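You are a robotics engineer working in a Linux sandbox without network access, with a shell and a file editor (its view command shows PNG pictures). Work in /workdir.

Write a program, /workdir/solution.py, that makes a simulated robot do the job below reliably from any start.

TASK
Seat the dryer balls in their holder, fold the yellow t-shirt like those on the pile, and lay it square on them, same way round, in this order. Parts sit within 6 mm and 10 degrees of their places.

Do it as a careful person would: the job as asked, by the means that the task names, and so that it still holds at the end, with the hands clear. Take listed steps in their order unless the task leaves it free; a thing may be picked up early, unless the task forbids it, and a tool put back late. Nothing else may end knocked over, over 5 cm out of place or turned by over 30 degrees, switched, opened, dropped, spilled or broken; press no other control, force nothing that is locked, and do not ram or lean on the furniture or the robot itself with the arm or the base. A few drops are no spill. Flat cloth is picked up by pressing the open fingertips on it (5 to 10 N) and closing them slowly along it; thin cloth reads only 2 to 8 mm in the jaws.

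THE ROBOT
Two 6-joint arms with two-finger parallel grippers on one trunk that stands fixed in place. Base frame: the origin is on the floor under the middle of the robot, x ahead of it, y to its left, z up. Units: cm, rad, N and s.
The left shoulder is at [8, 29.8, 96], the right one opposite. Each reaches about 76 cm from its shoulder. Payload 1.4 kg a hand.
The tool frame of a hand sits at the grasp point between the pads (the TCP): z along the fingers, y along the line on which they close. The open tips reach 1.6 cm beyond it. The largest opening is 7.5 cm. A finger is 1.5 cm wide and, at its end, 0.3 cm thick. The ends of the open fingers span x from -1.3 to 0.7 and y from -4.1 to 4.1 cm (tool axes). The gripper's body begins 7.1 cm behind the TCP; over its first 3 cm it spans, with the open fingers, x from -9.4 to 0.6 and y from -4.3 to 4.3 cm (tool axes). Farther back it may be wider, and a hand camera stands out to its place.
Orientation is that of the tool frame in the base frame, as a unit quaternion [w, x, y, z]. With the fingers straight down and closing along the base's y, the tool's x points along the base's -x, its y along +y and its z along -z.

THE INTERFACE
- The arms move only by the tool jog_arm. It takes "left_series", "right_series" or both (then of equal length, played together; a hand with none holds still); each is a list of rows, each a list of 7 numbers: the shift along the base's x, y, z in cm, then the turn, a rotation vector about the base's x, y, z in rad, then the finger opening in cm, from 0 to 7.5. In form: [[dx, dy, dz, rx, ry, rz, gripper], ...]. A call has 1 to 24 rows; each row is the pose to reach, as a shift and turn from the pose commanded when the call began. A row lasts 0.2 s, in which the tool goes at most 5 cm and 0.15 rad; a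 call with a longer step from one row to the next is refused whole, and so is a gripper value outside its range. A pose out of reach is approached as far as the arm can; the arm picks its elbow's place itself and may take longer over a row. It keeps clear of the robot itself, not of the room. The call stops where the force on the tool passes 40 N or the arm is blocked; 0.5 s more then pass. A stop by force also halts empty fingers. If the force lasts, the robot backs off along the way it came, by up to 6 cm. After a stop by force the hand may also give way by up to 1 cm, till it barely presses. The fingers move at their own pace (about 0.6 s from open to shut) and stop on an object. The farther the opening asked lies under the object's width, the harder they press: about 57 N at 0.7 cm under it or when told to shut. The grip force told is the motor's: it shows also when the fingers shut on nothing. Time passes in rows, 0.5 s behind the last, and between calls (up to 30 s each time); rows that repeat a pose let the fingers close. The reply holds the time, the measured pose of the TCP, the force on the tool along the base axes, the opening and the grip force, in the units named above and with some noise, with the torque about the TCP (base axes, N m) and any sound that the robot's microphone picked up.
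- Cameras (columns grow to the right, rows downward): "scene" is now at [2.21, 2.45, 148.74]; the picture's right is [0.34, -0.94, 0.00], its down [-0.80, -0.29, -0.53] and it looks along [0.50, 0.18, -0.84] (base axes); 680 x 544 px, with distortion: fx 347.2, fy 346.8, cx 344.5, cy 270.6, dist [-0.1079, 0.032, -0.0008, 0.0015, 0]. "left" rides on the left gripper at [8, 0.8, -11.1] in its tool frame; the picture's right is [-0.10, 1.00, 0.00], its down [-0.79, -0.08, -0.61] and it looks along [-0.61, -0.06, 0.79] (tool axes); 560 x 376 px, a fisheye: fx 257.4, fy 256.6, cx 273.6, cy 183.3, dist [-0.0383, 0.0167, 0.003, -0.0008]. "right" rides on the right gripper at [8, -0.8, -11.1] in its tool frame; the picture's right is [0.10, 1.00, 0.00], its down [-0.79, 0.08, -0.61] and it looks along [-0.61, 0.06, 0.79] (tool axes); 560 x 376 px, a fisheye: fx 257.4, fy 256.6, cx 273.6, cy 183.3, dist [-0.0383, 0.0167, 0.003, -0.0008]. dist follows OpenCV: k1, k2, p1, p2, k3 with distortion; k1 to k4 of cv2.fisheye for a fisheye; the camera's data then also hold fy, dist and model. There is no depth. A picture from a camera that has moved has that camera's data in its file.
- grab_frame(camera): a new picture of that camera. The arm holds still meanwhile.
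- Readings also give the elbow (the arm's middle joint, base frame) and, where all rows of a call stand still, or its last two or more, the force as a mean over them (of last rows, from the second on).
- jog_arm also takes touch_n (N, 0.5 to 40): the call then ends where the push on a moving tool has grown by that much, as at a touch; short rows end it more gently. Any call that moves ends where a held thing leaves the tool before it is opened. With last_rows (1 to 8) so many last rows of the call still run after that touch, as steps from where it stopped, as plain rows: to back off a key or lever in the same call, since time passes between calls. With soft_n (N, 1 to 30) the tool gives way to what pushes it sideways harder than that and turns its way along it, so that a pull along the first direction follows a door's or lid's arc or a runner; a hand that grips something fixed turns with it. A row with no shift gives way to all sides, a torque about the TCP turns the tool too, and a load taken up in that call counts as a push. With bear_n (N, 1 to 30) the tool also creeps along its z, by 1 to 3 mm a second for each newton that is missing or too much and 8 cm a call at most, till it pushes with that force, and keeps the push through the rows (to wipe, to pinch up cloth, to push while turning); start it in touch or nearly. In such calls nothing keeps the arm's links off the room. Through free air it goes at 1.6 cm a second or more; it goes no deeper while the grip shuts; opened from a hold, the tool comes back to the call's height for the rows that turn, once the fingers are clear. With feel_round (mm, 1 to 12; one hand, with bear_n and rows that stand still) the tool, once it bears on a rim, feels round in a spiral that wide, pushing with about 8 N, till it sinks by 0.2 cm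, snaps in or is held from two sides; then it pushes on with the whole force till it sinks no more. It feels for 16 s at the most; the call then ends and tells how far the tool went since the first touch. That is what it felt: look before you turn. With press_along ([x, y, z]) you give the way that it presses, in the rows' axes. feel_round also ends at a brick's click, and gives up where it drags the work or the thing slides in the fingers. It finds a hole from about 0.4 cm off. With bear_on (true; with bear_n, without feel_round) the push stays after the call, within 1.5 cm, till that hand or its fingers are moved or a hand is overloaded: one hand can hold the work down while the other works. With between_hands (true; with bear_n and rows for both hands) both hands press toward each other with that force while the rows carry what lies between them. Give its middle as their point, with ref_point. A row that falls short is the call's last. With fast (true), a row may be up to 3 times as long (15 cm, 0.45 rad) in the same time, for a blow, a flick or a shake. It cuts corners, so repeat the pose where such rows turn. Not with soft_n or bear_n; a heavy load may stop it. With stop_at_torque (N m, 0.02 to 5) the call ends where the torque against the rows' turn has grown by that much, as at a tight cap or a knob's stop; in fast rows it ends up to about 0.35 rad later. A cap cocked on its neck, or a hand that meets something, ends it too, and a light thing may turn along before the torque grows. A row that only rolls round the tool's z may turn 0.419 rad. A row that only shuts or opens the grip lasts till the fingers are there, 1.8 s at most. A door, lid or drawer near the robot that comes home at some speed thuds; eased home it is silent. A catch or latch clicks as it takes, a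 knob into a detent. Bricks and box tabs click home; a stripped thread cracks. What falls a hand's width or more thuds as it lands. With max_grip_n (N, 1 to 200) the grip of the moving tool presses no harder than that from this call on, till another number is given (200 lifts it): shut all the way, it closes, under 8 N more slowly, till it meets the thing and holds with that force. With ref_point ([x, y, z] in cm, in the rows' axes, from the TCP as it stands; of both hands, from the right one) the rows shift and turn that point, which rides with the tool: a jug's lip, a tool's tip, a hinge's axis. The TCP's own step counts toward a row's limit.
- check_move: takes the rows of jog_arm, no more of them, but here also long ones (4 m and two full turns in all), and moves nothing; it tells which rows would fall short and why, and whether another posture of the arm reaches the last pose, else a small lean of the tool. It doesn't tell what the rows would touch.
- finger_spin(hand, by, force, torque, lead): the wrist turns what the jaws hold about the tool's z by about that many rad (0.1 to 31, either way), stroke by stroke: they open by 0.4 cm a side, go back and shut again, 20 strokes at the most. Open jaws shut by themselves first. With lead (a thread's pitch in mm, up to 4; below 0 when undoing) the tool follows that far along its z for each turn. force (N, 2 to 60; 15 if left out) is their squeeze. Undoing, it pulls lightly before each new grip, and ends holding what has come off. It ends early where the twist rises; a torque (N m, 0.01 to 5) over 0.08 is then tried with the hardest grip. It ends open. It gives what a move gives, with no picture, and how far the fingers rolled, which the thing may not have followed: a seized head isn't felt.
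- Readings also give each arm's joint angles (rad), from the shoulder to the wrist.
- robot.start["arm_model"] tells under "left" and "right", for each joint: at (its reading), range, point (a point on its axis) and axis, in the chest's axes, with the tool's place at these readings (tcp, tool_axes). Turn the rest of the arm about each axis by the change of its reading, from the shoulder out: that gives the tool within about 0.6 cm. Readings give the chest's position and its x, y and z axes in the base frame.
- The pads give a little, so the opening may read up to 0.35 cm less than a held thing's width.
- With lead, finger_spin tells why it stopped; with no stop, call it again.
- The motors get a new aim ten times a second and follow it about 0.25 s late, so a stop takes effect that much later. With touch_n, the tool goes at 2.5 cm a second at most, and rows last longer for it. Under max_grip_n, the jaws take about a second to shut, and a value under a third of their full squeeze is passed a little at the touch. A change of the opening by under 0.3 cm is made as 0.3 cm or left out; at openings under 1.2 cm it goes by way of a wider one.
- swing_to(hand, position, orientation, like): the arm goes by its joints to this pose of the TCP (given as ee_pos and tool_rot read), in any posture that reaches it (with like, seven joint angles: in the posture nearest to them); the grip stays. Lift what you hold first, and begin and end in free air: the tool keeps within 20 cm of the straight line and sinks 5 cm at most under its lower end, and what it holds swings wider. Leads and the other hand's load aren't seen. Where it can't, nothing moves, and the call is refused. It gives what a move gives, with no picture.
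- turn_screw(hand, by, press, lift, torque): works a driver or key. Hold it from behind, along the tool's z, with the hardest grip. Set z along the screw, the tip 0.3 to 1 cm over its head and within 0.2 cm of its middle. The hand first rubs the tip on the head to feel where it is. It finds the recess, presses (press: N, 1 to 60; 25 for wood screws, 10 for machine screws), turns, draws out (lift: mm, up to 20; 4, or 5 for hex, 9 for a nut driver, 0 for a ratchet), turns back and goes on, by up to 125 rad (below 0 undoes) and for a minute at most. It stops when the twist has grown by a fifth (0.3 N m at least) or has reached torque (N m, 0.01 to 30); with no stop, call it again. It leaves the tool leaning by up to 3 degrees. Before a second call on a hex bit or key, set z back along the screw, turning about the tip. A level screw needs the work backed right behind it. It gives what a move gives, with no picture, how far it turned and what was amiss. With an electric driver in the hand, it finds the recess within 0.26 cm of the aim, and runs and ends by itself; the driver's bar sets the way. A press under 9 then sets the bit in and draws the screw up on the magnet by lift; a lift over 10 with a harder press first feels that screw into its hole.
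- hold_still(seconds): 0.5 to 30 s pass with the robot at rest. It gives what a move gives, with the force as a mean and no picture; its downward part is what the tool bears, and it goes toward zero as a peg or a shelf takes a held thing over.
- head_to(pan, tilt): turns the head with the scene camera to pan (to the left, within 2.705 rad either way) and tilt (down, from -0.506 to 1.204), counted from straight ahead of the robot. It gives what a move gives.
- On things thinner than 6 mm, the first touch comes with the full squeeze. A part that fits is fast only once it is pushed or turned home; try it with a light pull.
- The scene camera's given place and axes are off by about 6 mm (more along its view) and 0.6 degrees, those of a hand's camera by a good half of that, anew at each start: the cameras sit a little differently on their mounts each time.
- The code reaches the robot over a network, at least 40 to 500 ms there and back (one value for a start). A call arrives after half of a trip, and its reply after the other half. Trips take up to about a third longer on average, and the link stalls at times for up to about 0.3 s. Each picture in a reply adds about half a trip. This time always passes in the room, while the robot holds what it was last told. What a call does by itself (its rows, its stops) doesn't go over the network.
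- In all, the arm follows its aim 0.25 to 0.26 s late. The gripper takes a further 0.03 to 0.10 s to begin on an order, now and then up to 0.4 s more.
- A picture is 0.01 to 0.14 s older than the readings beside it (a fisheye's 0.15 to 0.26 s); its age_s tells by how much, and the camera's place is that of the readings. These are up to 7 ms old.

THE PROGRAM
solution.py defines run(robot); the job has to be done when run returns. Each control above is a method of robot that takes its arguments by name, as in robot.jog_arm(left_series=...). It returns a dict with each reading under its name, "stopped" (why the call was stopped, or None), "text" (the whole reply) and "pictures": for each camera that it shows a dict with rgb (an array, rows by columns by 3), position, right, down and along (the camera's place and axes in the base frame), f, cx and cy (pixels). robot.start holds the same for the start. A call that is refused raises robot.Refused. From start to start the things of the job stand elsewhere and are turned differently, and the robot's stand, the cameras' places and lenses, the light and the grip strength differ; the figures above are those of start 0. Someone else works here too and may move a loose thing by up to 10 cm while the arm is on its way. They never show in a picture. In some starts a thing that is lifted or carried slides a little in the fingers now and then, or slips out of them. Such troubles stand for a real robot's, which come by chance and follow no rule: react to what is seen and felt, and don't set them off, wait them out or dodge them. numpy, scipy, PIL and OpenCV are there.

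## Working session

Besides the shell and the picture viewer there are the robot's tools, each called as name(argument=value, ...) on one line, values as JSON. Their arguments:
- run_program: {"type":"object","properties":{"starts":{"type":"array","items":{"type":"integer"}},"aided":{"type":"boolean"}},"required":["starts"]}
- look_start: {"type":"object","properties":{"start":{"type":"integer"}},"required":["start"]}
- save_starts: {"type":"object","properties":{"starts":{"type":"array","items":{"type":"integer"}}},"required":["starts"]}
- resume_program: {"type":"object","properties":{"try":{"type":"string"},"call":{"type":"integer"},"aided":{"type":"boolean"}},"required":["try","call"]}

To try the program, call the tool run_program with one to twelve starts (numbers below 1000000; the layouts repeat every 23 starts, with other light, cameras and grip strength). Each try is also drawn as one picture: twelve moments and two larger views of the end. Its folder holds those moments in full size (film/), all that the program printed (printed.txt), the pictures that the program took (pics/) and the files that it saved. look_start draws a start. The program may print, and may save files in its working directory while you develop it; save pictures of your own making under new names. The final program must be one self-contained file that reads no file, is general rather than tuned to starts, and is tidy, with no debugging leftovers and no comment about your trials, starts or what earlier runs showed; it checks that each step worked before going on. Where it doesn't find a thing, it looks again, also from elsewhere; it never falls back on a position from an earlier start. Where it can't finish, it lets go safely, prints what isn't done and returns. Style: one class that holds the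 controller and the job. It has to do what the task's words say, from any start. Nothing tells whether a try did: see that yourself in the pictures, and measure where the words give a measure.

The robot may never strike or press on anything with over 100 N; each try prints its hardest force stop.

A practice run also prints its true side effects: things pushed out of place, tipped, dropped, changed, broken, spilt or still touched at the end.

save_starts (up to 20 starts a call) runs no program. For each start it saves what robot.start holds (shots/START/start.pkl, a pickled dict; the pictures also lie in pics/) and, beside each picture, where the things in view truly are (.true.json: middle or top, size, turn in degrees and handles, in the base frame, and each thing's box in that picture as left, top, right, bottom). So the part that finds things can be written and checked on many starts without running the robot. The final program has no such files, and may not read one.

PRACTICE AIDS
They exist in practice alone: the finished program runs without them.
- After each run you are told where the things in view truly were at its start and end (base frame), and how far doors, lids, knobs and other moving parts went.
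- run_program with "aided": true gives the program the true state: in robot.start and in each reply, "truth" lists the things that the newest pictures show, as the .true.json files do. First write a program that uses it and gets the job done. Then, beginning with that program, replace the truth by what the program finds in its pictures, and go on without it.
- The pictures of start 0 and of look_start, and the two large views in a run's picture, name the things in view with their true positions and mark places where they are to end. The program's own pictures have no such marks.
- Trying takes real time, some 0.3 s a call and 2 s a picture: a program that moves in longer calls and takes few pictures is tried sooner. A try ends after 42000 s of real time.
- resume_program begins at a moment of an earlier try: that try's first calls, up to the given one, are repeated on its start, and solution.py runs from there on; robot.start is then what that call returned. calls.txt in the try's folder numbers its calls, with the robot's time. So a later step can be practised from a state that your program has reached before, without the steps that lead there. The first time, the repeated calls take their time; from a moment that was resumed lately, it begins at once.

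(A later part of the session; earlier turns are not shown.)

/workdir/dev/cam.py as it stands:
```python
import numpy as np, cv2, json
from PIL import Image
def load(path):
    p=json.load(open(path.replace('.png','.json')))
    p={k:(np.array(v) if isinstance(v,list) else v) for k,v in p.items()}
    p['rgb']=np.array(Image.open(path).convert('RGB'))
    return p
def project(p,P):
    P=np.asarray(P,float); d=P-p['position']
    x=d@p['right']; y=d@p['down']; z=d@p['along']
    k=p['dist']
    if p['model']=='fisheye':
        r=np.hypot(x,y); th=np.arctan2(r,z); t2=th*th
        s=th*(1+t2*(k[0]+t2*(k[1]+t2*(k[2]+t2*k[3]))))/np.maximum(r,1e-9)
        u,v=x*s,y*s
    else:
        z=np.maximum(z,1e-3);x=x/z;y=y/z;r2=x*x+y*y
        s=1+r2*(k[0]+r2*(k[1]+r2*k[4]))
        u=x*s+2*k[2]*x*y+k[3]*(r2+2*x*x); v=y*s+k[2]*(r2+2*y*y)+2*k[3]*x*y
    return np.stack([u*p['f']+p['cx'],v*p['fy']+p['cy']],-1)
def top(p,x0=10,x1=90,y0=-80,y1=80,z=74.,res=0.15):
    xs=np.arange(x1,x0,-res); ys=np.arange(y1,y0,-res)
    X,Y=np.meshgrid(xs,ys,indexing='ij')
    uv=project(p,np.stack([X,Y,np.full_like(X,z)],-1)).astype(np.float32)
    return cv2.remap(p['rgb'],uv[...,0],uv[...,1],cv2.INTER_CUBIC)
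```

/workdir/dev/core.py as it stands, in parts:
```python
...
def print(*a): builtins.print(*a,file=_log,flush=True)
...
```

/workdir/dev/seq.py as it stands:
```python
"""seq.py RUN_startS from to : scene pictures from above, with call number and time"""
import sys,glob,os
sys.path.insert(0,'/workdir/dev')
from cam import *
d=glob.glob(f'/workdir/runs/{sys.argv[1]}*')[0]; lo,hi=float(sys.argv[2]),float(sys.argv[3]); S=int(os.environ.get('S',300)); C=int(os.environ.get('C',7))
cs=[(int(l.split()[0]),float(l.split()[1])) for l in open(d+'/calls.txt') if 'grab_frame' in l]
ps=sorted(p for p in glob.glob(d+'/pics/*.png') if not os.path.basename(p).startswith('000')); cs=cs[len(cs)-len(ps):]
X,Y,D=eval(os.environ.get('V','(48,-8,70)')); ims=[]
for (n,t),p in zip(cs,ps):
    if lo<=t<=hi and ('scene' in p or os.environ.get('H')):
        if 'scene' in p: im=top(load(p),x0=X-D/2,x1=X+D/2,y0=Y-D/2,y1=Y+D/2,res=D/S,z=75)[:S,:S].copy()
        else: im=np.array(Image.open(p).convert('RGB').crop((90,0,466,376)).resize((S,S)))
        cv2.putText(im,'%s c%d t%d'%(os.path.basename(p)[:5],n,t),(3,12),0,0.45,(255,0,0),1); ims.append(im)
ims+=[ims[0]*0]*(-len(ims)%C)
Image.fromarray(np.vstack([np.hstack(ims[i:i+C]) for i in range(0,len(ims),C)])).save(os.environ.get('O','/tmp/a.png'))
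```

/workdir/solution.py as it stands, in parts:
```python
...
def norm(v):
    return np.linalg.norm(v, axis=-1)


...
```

run_program(starts=[622,625,628,629,630,631,632,635,638,641,643])

```text
start 622: the program ran to its end; ended at 351 s after 169 calls; force stops 0; side effects: none; picture: runs/055_start622/film.png
truly, at the start (base frame, cm): ball holder middle [52.7, 18.2, 75.0], turned -144.0 degrees; dryer ball middle [51.1, -11.4, 76.3], turned -2.0 degrees; dryer ball middle [35.4, -5.5, 76.3], turned -89.0 degrees; dryer ball middle [41.3, -13.4, 76.3], turned -111.0 degrees; yellow t-shirt middle [52.0, -30.7, 76.4], its own corners (two of the hem, then the upper outer ends) [[49.7, -29.1, 74.2], [44.4, -26.0, 74.3], [46.2, -24.6, 74.4], [58.6, -33.5, 74.1]], the middle of its top edge [49.2, -19.0, 74.2], 26% lying open
truly, at the end (base frame, cm): ball holder middle [52.7, 18.2, 75.0], turned -144.0 degrees; dryer ball middle [49.3, 23.6, 77.0], turned 48.0 degrees; dryer ball middle [56.9, 13.1, 77.0], turned -65.0 degrees; dryer ball middle [52.7, 18.6, 76.9], turned -70.0 degrees; yellow t-shirt middle [49.3, -67.2, 79.5], its own corners (two of the hem, then the upper outer ends) [[54.2, -59.5, 78.9], [55.9, -61.7, 79.0], [51.2, -73.3, 79.4], [51.0, -63.3, 78.6]], the middle of its top edge [56.6, -63.4, 79.2], 27% lying open
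Done.

start 625: the program ran to its end; ended at 346 s after 180 calls; force stops 0; side effects: none; picture: runs/055_start625/film.png
truly, at the start (base frame, cm): ball holder middle [47.6, 15.2, 75.0], turned 102.0 degrees; dryer ball middle [42.4, 30.0, 76.3], turned -83.0 degrees; dryer ball middle [28.1, -3.8, 76.3], turned 72.0 degrees; dryer ball middle [45.6, -28.6, 76.3], turned 142.0 degrees; yellow t-shirt middle [42.8, -9.7, 76.4], its own corners (two of the hem, then the upper outer ends) [[41.2, -7.5, 74.2], [37.0, -2.9, 74.3], [39.2, -2.0, 74.4], [48.3, -14.3, 74.1]], the middle of its top edge [43.8, 2.3, 74.2], 26% lying open
truly, at the end (base frame, cm): ball holder middle [47.6, 15.2, 75.0], turned 102.0 degrees; dryer ball middle [54.2, 16.4, 77.0], turned -101.0 degrees; dryer ball middle [47.7, 14.8, 77.0], turned 106.0 degrees; dryer ball middle [41.6, 13.4, 76.9], turned -140.0 degrees; yellow t-shirt middle [48.8, -56.8, 79.3], its own corners (two of the hem, then the upper outer ends) [[54.5, -46.6, 79.5], [59.3, -53.3, 80.7], [48.9, -62.6, 78.9], [51.8, -56.8, 79.0]], the middle of its top edge [55.2, -54.0, 79.1], 33% lying open
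Done.

start 628: the program ran to its end; ended at 322 s after 163 calls; force stops 0; side effects: none; picture: runs/055_start628/film.png
truly, at the start (base frame, cm): ball holder middle [38.6, 32.9, 75.0], turned -94.0 degrees; dryer ball middle [36.4, 8.0, 76.3], turned 66.0 degrees; dryer ball middle [26.4, -9.2, 76.3], turned 34.0 degrees; dryer ball middle [39.4, -36.5, 76.3], turned 66.0 degrees; yellow t-shirt middle [44.9, -20.0, 76.4], its own corners (two of the hem, then the upper outer ends) [[43.3, -17.8, 74.2], [39.2, -13.1, 74.3], [41.4, -12.4, 74.4], [50.3, -24.8, 74.1]], the middle of its top edge [46.1, -8.1, 74.2], 27% lying open
truly, at the end (base frame, cm): ball holder middle [38.6, 32.9, 75.0], turned -94.0 degrees; dryer ball middle [45.4, 32.2, 76.9], turned 104.0 degrees; dryer ball middle [38.7, 32.6, 76.9], turned 101.0 degrees; dryer ball middle [32.7, 33.3, 77.0], turned -174.0 degrees; yellow t-shirt middle [43.5, -52.0, 79.3], its own corners (two of the hem, then the upper outer ends) [[50.0, -46.2, 79.0], [51.1, -54.6, 79.0], [43.4, -54.6, 79.0], [48.2, -48.7, 78.7]], the middle of its top edge [53.1, -52.3, 78.2], 28% lying open; folded red t-shirt middle [44.1, -52.0, 77.0], turned -86.0 degrees; folded teal t-shirt middle [44.8, -52.6, 75.0], turned -89.0 degrees
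Done.

start 629: the program ran to its end; ended at 371 s after 170 calls; force stops 0; side effects: none; picture: runs/055_start629/film.png
truly, at the start (base frame, cm): ball holder middle [37.1, 14.8, 75.0], turned 179.0 degrees; dryer ball middle [55.8, 8.0, 76.3], turned -152.0 degrees; dryer ball middle [33.5, -13.9, 76.3], turned -160.0 degrees; dryer ball middle [34.8, -27.2, 76.3], turned 71.0 degrees; yellow t-shirt middle [51.3, -34.2, 76.4], its own corners (two of the hem, then the upper outer ends) [[49.9, -31.8, 74.2], [46.3, -26.8, 74.3], [48.5, -26.2, 74.4], [56.2, -39.4, 74.1]], the middle of its top edge [53.5, -22.4, 74.2], 26% lying open
truly, at the end (base frame, cm): ball holder middle [37.1, 14.8, 75.0], turned 179.0 degrees; dryer ball middle [36.9, 15.1, 76.9], turned 177.0 degrees; dryer ball middle [36.7, 8.5, 76.9], turned -156.0 degrees; dryer ball middle [37.4, 20.8, 76.9], turned 101.0 degrees; yellow t-shirt middle [41.0, -67.5, 79.5], its own corners (two of the hem, then the upper outer ends) [[49.2, -64.0, 79.3], [49.9, -71.2, 79.7], [38.4, -69.6, 78.9], [41.8, -62.5, 79.1]], the middle of its top edge [49.2, -69.0, 79.2], 26% lying open; folded red t-shirt middle [41.6, -67.1, 77.0], turned -95.0 degrees
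Done.

start 630: the program ran to its end; ended at 435 s after 228 calls; force stops 0; side effects: none; picture: runs/055_start630/film.png
truly, at the start (base frame, cm): ball holder middle [58.5, 21.0, 75.0], turned 5.0 degrees; dryer ball middle [47.0, 15.9, 76.3], turned 118.0 degrees; dryer ball middle [48.9, 35.6, 76.3], turned 88.0 degrees; dryer ball middle [45.0, 1.5, 76.3], turned 32.0 degrees; yellow t-shirt middle [60.2, -11.7, 76.4], its own corners (two of the hem, then the upper outer ends) [[59.0, -9.2, 74.2], [55.9, -3.9, 74.3], [58.1, -3.5, 74.4], [64.6, -17.4, 74.1]], the middle of its top edge [63.5, -0.2, 74.2], 26% lying open
truly, at the end (base frame, cm): ball holder middle [58.4, 20.9, 75.0], turned 5.0 degrees; dryer ball middle [58.6, 14.8, 77.0], turned 62.0 degrees; dryer ball middle [58.8, 20.7, 77.1], turned 30.0 degrees; dryer ball middle [58.1, 26.9, 76.9], turned 18.0 degrees; yellow t-shirt middle [54.4, -38.8, 78.2], its own corners (two of the hem, then the upper outer ends) [[59.7, -25.8, 76.0], [65.2, -36.5, 78.8], [55.6, -61.4, 75.1], [47.4, -33.7, 79.0]], the middle of its top edge [62.2, -40.3, 79.2], 41% lying open
Not done: lay it on the pile; the t-shirt does not lie square on the pile.

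start 631: the program ran to its end; ended at 355 s after 171 calls; force stops 0; side effects: none; picture: runs/055_start631/film.png
truly, at the start (base frame, cm): ball holder middle [34.2, 61.7, 75.0], turned 10.0 degrees; dryer ball middle [46.9, 40.7, 76.3], turned 149.0 degrees; dryer ball middle [35.7, 27.8, 76.3], turned 156.0 degrees; dryer ball middle [33.1, 0.3, 76.3], turned 122.0 degrees; yellow t-shirt middle [44.5, 13.8, 76.4], its own corners (two of the hem, then the upper outer ends) [[42.3, 15.5, 74.2], [37.3, 19.1, 74.3], [39.2, 20.4, 74.4], [50.8, 10.4, 74.1]], the middle of its top edge [42.8, 25.6, 74.2], 26% lying open; folded red t-shirt middle [41.8, -24.9, 77.0], turned -106.0 degrees; folded teal t-shirt middle [41.9, -25.7, 75.0], turned -109.0 degrees
truly, at the end (base frame, cm): ball holder middle [34.2, 61.7, 75.0], turned 10.0 degrees; dryer ball middle [35.1, 55.8, 76.9], turned -158.0 degrees; dryer ball middle [33.0, 67.5, 77.0], turned -142.0 degrees; dryer ball middle [34.3, 62.0, 76.9], turned -127.0 degrees; yellow t-shirt middle [40.0, -26.5, 79.4], its own corners (two of the hem, then the upper outer ends) [[47.7, -27.7, 79.0], [44.5, -30.0, 79.1], [45.6, -28.0, 78.7], [39.9, -18.8, 79.3]], the middle of its top edge [49.7, -28.4, 78.3], 28% lying open; folded red t-shirt middle [41.8, -24.9, 77.0], turned -106.0 degrees; folded teal t-shirt middle [41.9, -25.7, 75.0], turned -109.0 degrees
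Not done: lay it on the pile; the t-shirt does not lie square on the pile.

start 632: the program ran to its end; ended at 387 s after 173 calls; force stops 0; side effects: none; picture: runs/055_start632/film.png
truly, at the start (base frame, cm): ball holder middle [46.2, 25.7, 75.0], turned 48.0 degrees; dryer ball middle [30.3, 7.5, 76.3], turned 116.0 degrees; dryer ball middle [29.5, -3.2, 76.3], turned -178.0 degrees; dryer ball middle [25.2, -26.8, 76.3], turned 162.0 degrees; yellow t-shirt middle [41.0, -22.5, 76.4], its own corners (two of the hem, then the upper outer ends) [[39.3, -20.3, 74.2], [35.1, -15.7, 74.3], [37.2, -14.9, 74.4], [46.5, -27.1, 74.1]], the middle of its top edge [41.8, -10.5, 74.2], 26% lying open
truly, at the end (base frame, cm): ball holder middle [46.2, 25.7, 75.0], turned 48.0 degrees; dryer ball middle [51.1, 21.3, 76.9], turned 146.0 degrees; dryer ball middle [46.4, 25.3, 77.0], turned -120.0 degrees; dryer ball middle [41.9, 29.9, 77.0], turned -105.0 degrees; yellow t-shirt middle [37.0, -49.2, 79.3], its own corners (two of the hem, then the upper outer ends) [[46.5, -46.9, 79.3], [44.2, -53.5, 78.9], [39.6, -56.6, 79.1], [36.2, -46.1, 79.0]], the middle of its top edge [46.1, -47.8, 79.5], 28% lying open; folded red t-shirt middle [38.0, -48.9, 77.0], turned -97.0 degrees; folded teal t-shirt middle [38.4, -49.6, 75.0], turned -100.0 degrees
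Done.

start 635: the program ran to its end; ended at 318 s after 158 calls; force stops 0; side effects: none; picture: runs/055_start635/film.png
truly, at the start (base frame, cm): ball holder middle [55.8, 51.6, 75.0], turned -50.0 degrees; dryer ball middle [46.0, 35.5, 76.3], turned -163.0 degrees; dryer ball middle [54.8, 30.3, 76.3], turned 37.0 degrees; dryer ball middle [38.5, -1.4, 76.3], turned 133.0 degrees; yellow t-shirt middle [54.0, 3.4, 76.4], its own corners (two of the hem, then the upper outer ends) [[51.8, 5.2, 74.2], [46.7, 8.6, 74.3], [48.5, 9.9, 74.4], [60.5, 0.3, 74.1]], the middle of its top edge [51.9, 15.2, 74.2], 26% lying open; folded red t-shirt middle [47.1, -32.6, 77.0], turned -74.0 degrees
truly, at the end (base frame, cm): ball holder middle [55.6, 51.9, 75.0], turned -50.0 degrees; dryer ball middle [60.3, 55.7, 77.0], turned -152.0 degrees; dryer ball middle [51.0, 48.0, 76.9], turned 56.0 degrees; dryer ball middle [55.2, 51.9, 77.0], turned -159.0 degrees; yellow t-shirt middle [46.0, -32.7, 79.5], its own corners (two of the hem, then the upper outer ends) [[52.3, -27.8, 79.3], [55.0, -38.4, 78.6], [52.6, -35.6, 80.2], [45.3, -30.1, 78.5]], the middle of its top edge [55.1, -30.4, 79.0], 27% lying open; folded red t-shirt middle [47.0, -32.6, 77.0], turned -74.0 degrees; folded teal t-shirt middle [47.8, -32.7, 75.0], turned -77.0 degrees
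Done.

start 638: the program ran to its end; ended at 302 s after 164 calls; force stops 0; side effects: none; picture: runs/055_start638/film.png
truly, at the start (base frame, cm): ball holder middle [57.8, 27.0, 75.0], turned 88.0 degrees; dryer ball middle [38.3, -1.8, 76.3], turned -165.0 degrees; dryer ball middle [33.6, -12.8, 76.3], turned 135.0 degrees; dryer ball middle [35.8, -39.4, 76.3], turned -76.0 degrees; yellow t-shirt middle [51.7, -12.7, 76.4], its own corners (two of the hem, then the upper outer ends) [[50.1, -10.4, 74.2], [46.3, -5.5, 74.3], [48.5, -4.8, 74.4], [56.8, -17.7, 74.1]], the middle of its top edge [53.4, -0.8, 74.2], 26% lying open; folded red t-shirt middle [40.1, -59.0, 77.0], turned -88.0 degrees
truly, at the end (base frame, cm): ball holder middle [57.8, 27.0, 75.0], turned 88.0 degrees; dryer ball middle [63.7, 26.9, 77.0], turned -104.0 degrees; dryer ball middle [57.4, 27.3, 77.0], turned -171.0 degrees; dryer ball middle [51.0, 27.5, 77.0], turned 20.0 degrees; yellow t-shirt middle [39.7, -59.3, 79.4], its own corners (two of the hem, then the upper outer ends) [[46.3, -54.6, 78.9], [45.8, -62.9, 79.2], [43.8, -63.6, 79.3], [41.7, -59.4, 78.6]], the middle of its top edge [49.1, -58.0, 78.2], 30% lying open; folded red t-shirt middle [40.1, -59.0, 77.0], turned -88.0 degrees; folded teal t-shirt middle [40.8, -59.6, 75.0], turned -91.0 degrees
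Done.

start 641: the program ran to its end; ended at 318 s after 165 calls; force stops 0; side effects: none; picture: runs/055_start641/film.png
truly, at the start (base frame, cm): ball holder middle [45.6, 30.6, 75.0], turned 63.0 degrees; dryer ball middle [45.1, 18.1, 76.3], turned -165.0 degrees; dryer ball middle [31.0, 13.7, 76.3], turned 11.0 degrees; dryer ball middle [29.2, -25.7, 76.3], turned 148.0 degrees; yellow t-shirt middle [45.7, -12.6, 76.4], its own corners (two of the hem, then the upper outer ends) [[44.3, -10.2, 74.2], [40.6, -5.2, 74.3], [42.8, -4.6, 74.4], [50.7, -17.8, 74.1]], the middle of its top edge [47.9, -0.8, 74.2], 26% lying open
truly, at the end (base frame, cm): ball holder middle [45.6, 30.6, 75.0], turned 63.0 degrees; dryer ball middle [46.0, 30.6, 76.9], turned -147.0 degrees; dryer ball middle [51.6, 27.4, 77.0], turned 43.0 degrees; dryer ball middle [40.2, 33.3, 77.0], turned -112.0 degrees; yellow t-shirt middle [47.2, -55.4, 79.3], its own corners (two of the hem, then the upper outer ends) [[51.3, -49.2, 78.9], [53.1, -53.9, 79.0], [54.6, -61.9, 78.9], [45.9, -51.0, 78.9]], the middle of its top edge [55.2, -49.7, 78.2], 30% lying open; folded red t-shirt middle [47.8, -55.1, 77.0], turned -63.0 degrees
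Done.

start 643: the program ran to its end; ended at 366 s after 174 calls; force stops 0; side effects: none; picture: runs/055_start643/film.png
truly, at the start (base frame, cm): ball holder middle [49.1, 23.6, 75.0], turned -161.0 degrees; dryer ball middle [41.5, 7.0, 76.3], turned 171.0 degrees; dryer ball middle [49.8, 2.8, 76.3], turned 119.0 degrees; dryer ball middle [38.7, -11.4, 76.3], turned -77.0 degrees; yellow t-shirt middle [56.1, -12.3, 76.4], its own corners (two of the hem, then the upper outer ends) [[54.3, -10.2, 74.2], [50.0, -5.8, 74.3], [52.1, -4.9, 74.4], [61.8, -16.7, 74.1]], the middle of its top edge [56.5, -0.3, 74.2], 26% lying open
truly, at the end (base frame, cm): ball holder middle [49.1, 23.6, 75.0], turned -161.0 degrees; dryer ball middle [51.6, 17.5, 77.0], turned 170.0 degrees; dryer ball middle [49.1, 23.6, 76.9], turned 116.0 degrees; dryer ball middle [46.9, 29.5, 76.9], turned -59.0 degrees; yellow t-shirt middle [50.1, -52.0, 79.3], its own corners (two of the hem, then the upper outer ends) [[54.5, -47.8, 79.1], [57.3, -54.7, 79.3], [55.0, -53.4, 78.7], [55.9, -52.0, 80.2]], the middle of its top edge [59.2, -47.6, 78.1], 29% lying open
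Done.
```

```bash
cd /workdir; python3 dev/fends.py 055; cmp solution.py /tmp/sol_055.py && echo same
```

```text
055_start622 off [0.2 0.2] askew 0.4 L 18.6 W 19.0 fill 0.92
055_start625 off [ 0.4 -0. ] askew -0.5 L 20.6 W 22.7 fill 0.86
055_start628 off [ 0. -0.] askew 2.3 L 20.9 W 18.4 fill 0.86
055_start629 off [ 0.4 -0.3] askew 1.7 L 20.2 W 19.8 fill 0.85
055_start630 off [-0.4  4.2] askew 11.2 L 27.7 W 27.3 fill 0.61
055_start631 off [-0.9 -2.4] askew -2.7 L 20.2 W 17.6 fill 0.89
055_start632 off [-0.3 -0.2] askew 3.6 L 19.4 W 18.3 fill 0.92
055_start635 off [-0.4  1. ] askew 1.5 L 20.0 W 17.7 fill 0.88
055_start638 off [ 0.2 -0.1] askew -0.9 L 19.7 W 21.0 fill 0.90
055_start641 off [0.1 0.2] askew 0.2 L 20.1 W 20.3 fill 0.88
055_start643 off [ 0.2 -0. ] askew 1.8 L 20.2 W 19.4 fill 0.90
same
```

View /tmp/a.png

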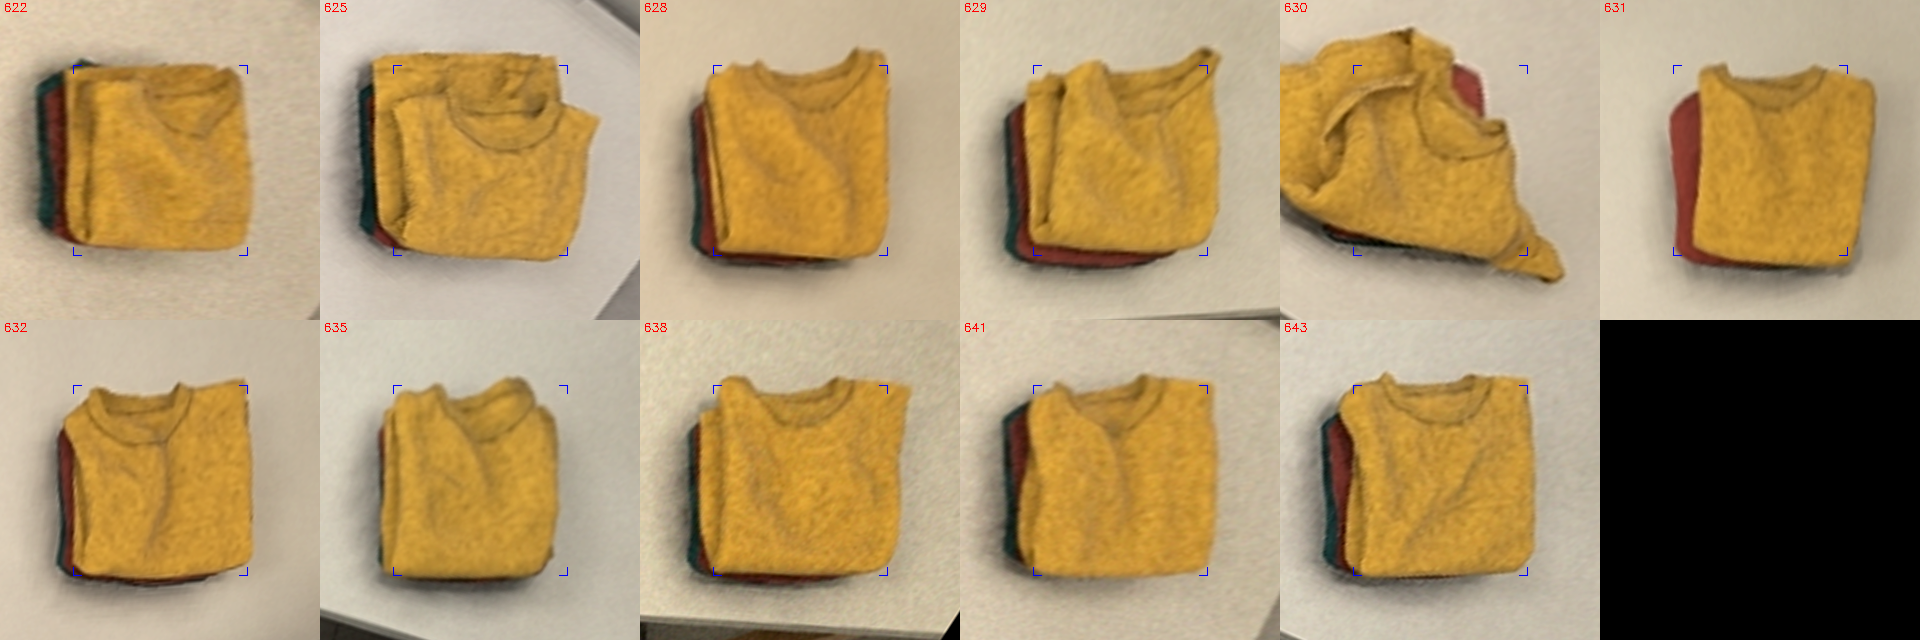

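```bash
cd /workdir; S=270 C=7 V='(54,-15,76)' O=/tmp/a.png python3 dev/seq.py 055_start630 175 500; S=270 C=7 V='(48,-28,84)' O=/tmp/b.png python3 dev/seq.py 055_start625 240 500; S=270 C=7 V='(44,-10,64)' O=/tmp/c.png python3 dev/seq.py 055_start631 270 500; python3 - <<'E'
from PIL import Image
ims=[Image.open(f'/tmp/{n}.png') for n in 'bc']
o=Image.new('RGB',(ims[0].width,sum(i.height for i in ims)))
y=0
for i in ims: o.paste(i,(0,y)); y+=i.height
o.save('/tmp/b.png')
E
for d in runs/055*; do echo $d $(ls $d/pics | grep -c -E '^0[0-6][0-9]_(left|right).png') $(grep -c -i -E 'left the|stopp' $d/calls.txt); done; head -3 runs/055_start630/calls.txt
```

```text
runs/055_start622 10 0
runs/055_start625 10 0
runs/055_start628 9 0
runs/055_start629 10 0
runs/055_start630 9 0
runs/055_start631 10 0
runs/055_start632 10 0
runs/055_start635 11 0
runs/055_start638 12 0
runs/055_start641 10 0
runs/055_start643 11 0
1 1.2 s head_to
2 4.1 s jog_arm
3 4.3 s grab_frame
```

View /tmp/a.png

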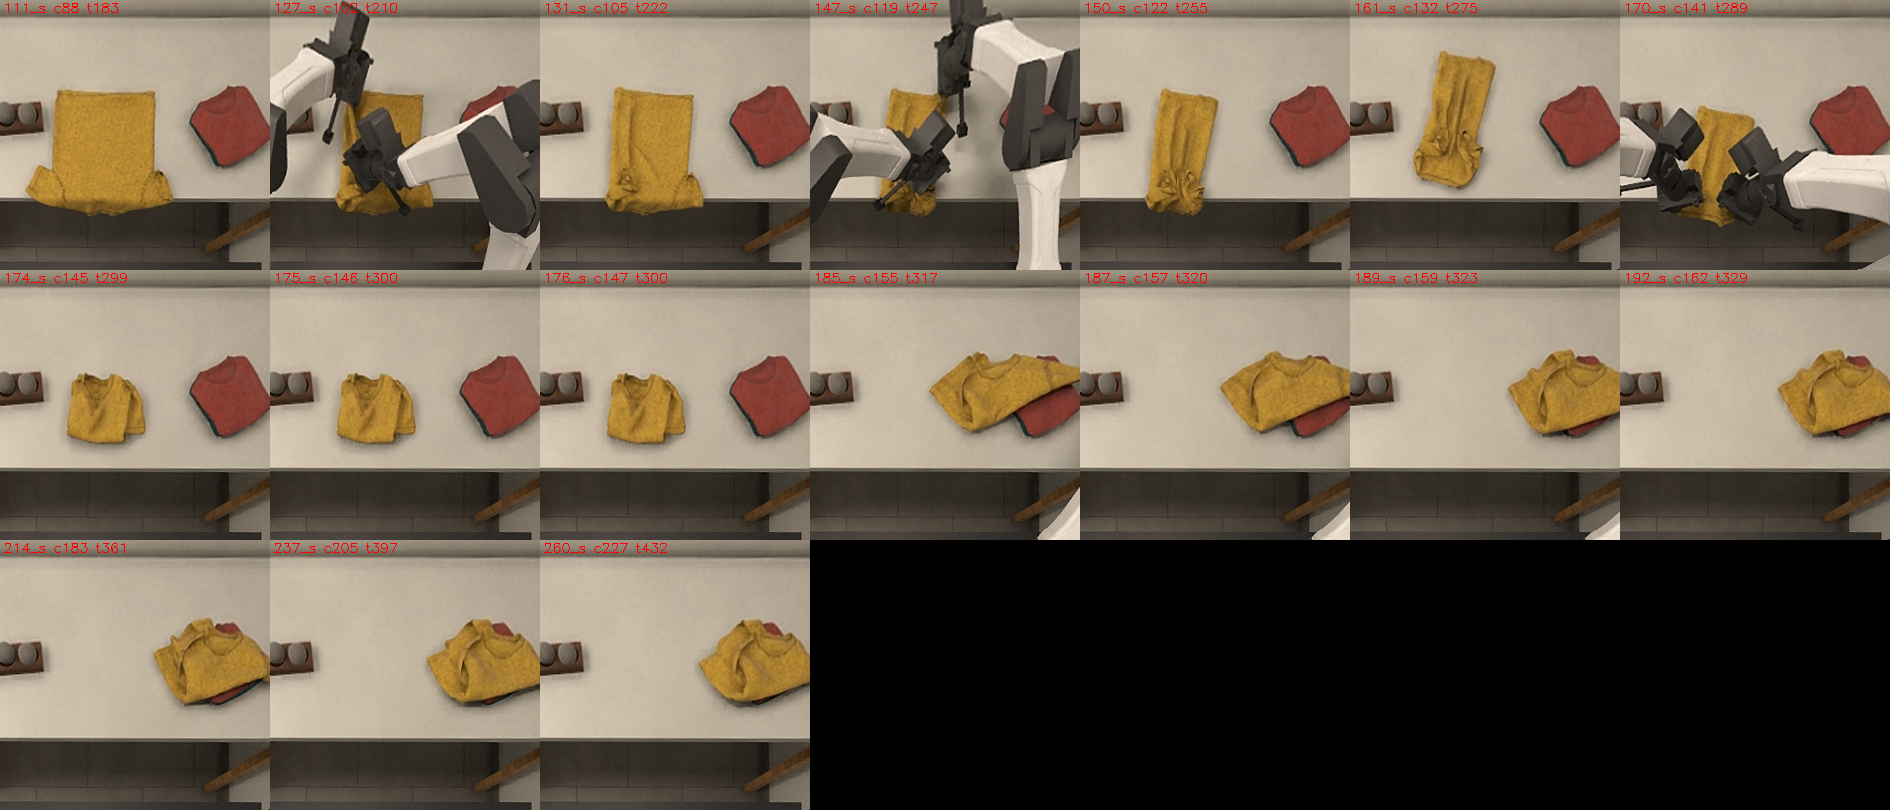

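View /tmp/b.png

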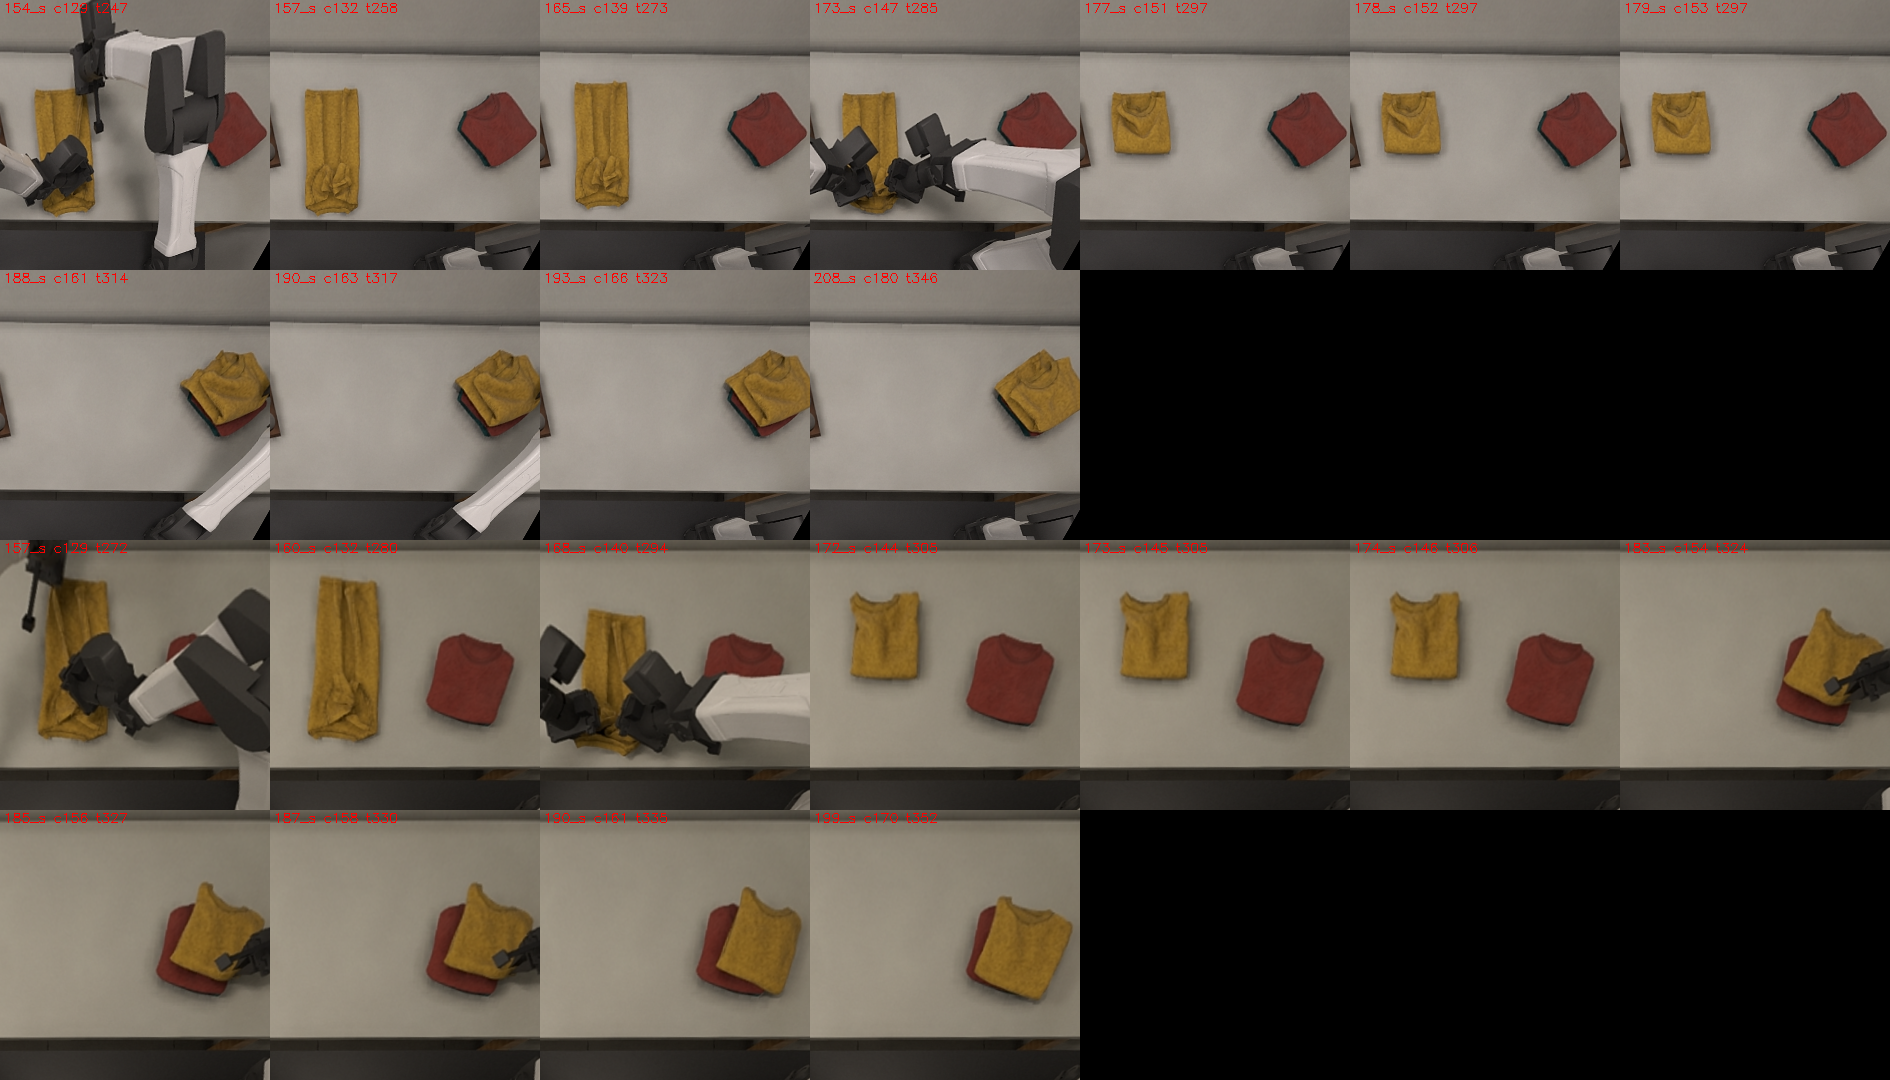

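```bash
cd /workdir; python3 - <<'E'
import numpy as np,glob,os
T={622:((52.7,18.2,-144),[(49.3,23.6),(56.9,13.1),(52.7,18.6)]),625:((47.6,15.2,102),[(54.2,16.4),(47.7,14.8),(41.6,13.4)]),
628:((38.6,32.9,-94),[(45.4,32.2),(38.7,32.6),(32.7,33.3)]),629:((37.1,14.8,179),[(36.9,15.1),(36.7,8.5),(37.4,20.8)]),
630:((58.4,20.9,5),[(58.6,14.8),(58.8,20.7),(58.1,26.9)]),631:((34.2,61.7,10),[(35.1,55.8),(33.0,67.5),(34.3,62.0)]),
632:((46.2,25.7,48),[(51.1,21.3),(46.4,25.3),(41.9,29.9)]),635:((55.6,51.9,-50),[(60.3,55.7),(51.0,48.0),(55.2,51.9)]),
638:((57.8,27.0,88),[(63.7,26.9),(57.4,27.3),(51.0,27.5)]),641:((45.6,30.6,63),[(46.0,30.6),(51.6,27.4),(40.2,33.3)]),643:((49.1,23.6,-161),[(51.6,17.5),(49.1,23.6),(46.9,29.5)])}
for s,((x,y,a),bs) in T.items():
    u=np.array([-np.sin(np.radians(a)),np.cos(np.radians(a))]); cups=np.array([x,y])+np.outer([-6.4,0,6.4],u)
    seq=''.join(os.path.basename(p)[4] for p in sorted(glob.glob(f'runs/055_start{s}/pics/*.png')) if not os.path.basename(p).startswith('000'))
    print(s,[round(float(np.linalg.norm(cups-b,axis=1).min()),2) for b in bs],seq)
E
cmp solution.py /tmp/sol_055.py && echo unchanged
```

```text
622 [0.42, 0.45, 0.4] sslllsllsrsllssssslrslrslrssrlsssslrsslrssssrsss
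625 [0.36, 0.41, 0.54] ssllslllsrsllsssslrslrslrsrlsssslrssslrssssrsssrrs
628 [0.49, 0.32, 0.49] ssllsllsrsllsssslrslrslrssslrssrlssslrssssrsss
629 [0.36, 0.3, 0.44] ssllsllsrrsllsssslrslrslrsrlsssslrssslrssssrsss
630 [0.45, 0.45, 0.46] ssllsllslllsssssslrslrslrsrlsslrssslrssssrssssrrsrrsrrs
631 [0.45, 0.51, 0.32] ssllsllsllssssslrslrslrsslrssssrlsslrssssrssssrs
632 [0.19, 0.45, 0.46] ssllslsllsrsllsssslrslrslrsssrlsslrsslrssssrsssrs
635 [0.37, 0.37, 0.4] sslllsllsllssssslrslrslrsslrssrlsssslrssssrsss
638 [0.51, 0.5, 0.49] sslllsllsrrsrsllsssslrslrslrsslrssrlssslrssssrsss
641 [0.4, 0.42, 0.37] ssllsllsrrsllsssslrslrslrsslrssrlsslrssssrsssrs
643 [0.42, 0.0, 0.19] sslllsllsllssssslrslrslrsrlsssslrssslrssssrsssrs
unchanged
```

```bash
cd /workdir; H=1 S=260 C=7 V='(45,-10,80)' O=/tmp/b.png python3 dev/seq.py 055_start638 45 75; H=1 S=260 C=7 V='(45,-5,80)' O=/tmp/c.png python3 dev/seq.py 055_start632 22 48; python3 - <<'E'
from PIL import Image
ims=[Image.open(f'/tmp/{n}.png') for n in 'bc']
o=Image.new('RGB',(ims[0].width,sum(i.height for i in ims)))
y=0
for i in ims: o.paste(i,(0,y)); y+=i.height
o.save('/tmp/b.png')
E
awk '$2>45 && $2<75{printf "%s:%s ",$2,$4}' runs/055_start638/calls.txt; echo; awk '$2>22 && $2<48{printf "%s:%s ",$2,$4}' runs/055_start632/calls.txt
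```

```text
46.5:jog_arm 46.6:grab_frame 47.8:jog_arm 47.9:grab_frame 50.7:jog_arm 50.8:grab_frame 53.8:jog_arm 53.9:grab_frame 55.5:jog_arm 57.6:jog_arm 60.0:jog_arm 61.6:jog_arm 63.5:jog_arm 67.5:jog_arm 67.5:grab_frame 71.4:jog_arm 71.5:grab_frame 73.1:jog_arm 
22.7:jog_arm 25.9:jog_arm 26.2:grab_frame 30.9:jog_arm 31.1:grab_frame 35.4:jog_arm 35.7:grab_frame 40.4:jog_arm 40.7:grab_frame 42.9:jog_arm 43.9:jog_arm 47.0:jog_arm 47.3:grab_frame 
```

View /tmp/b.png

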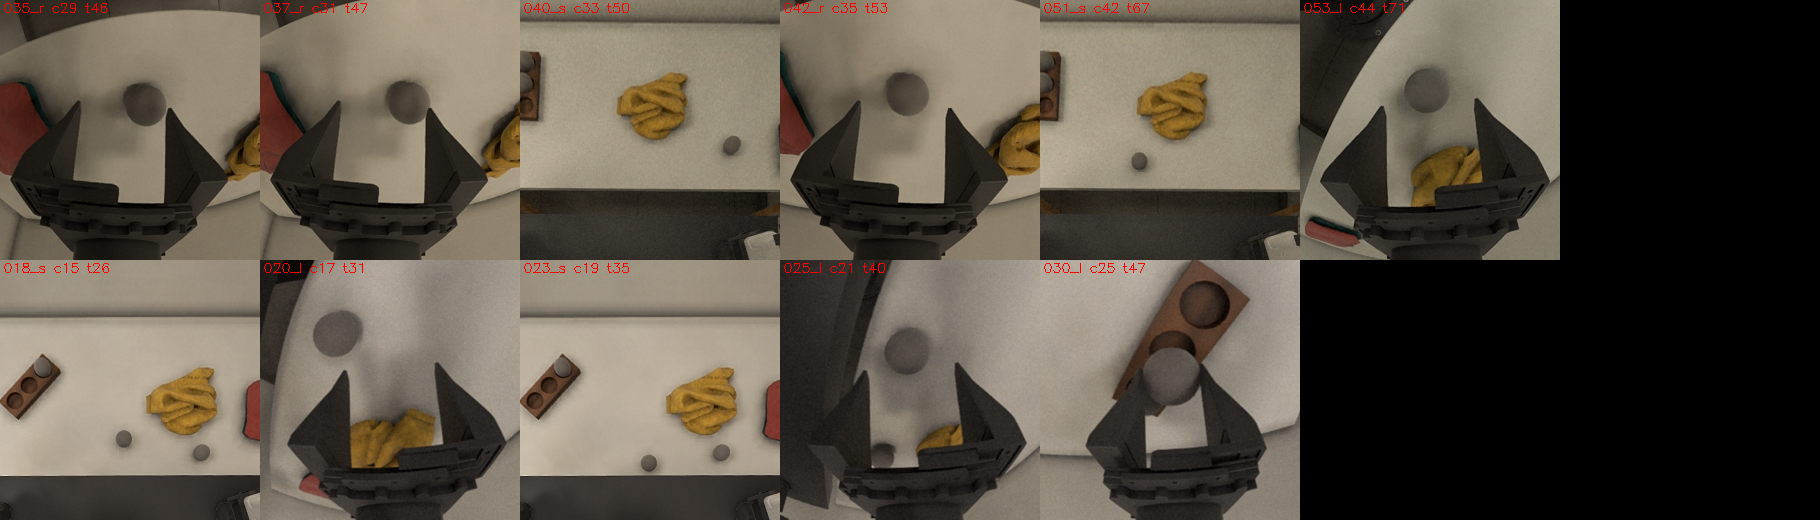

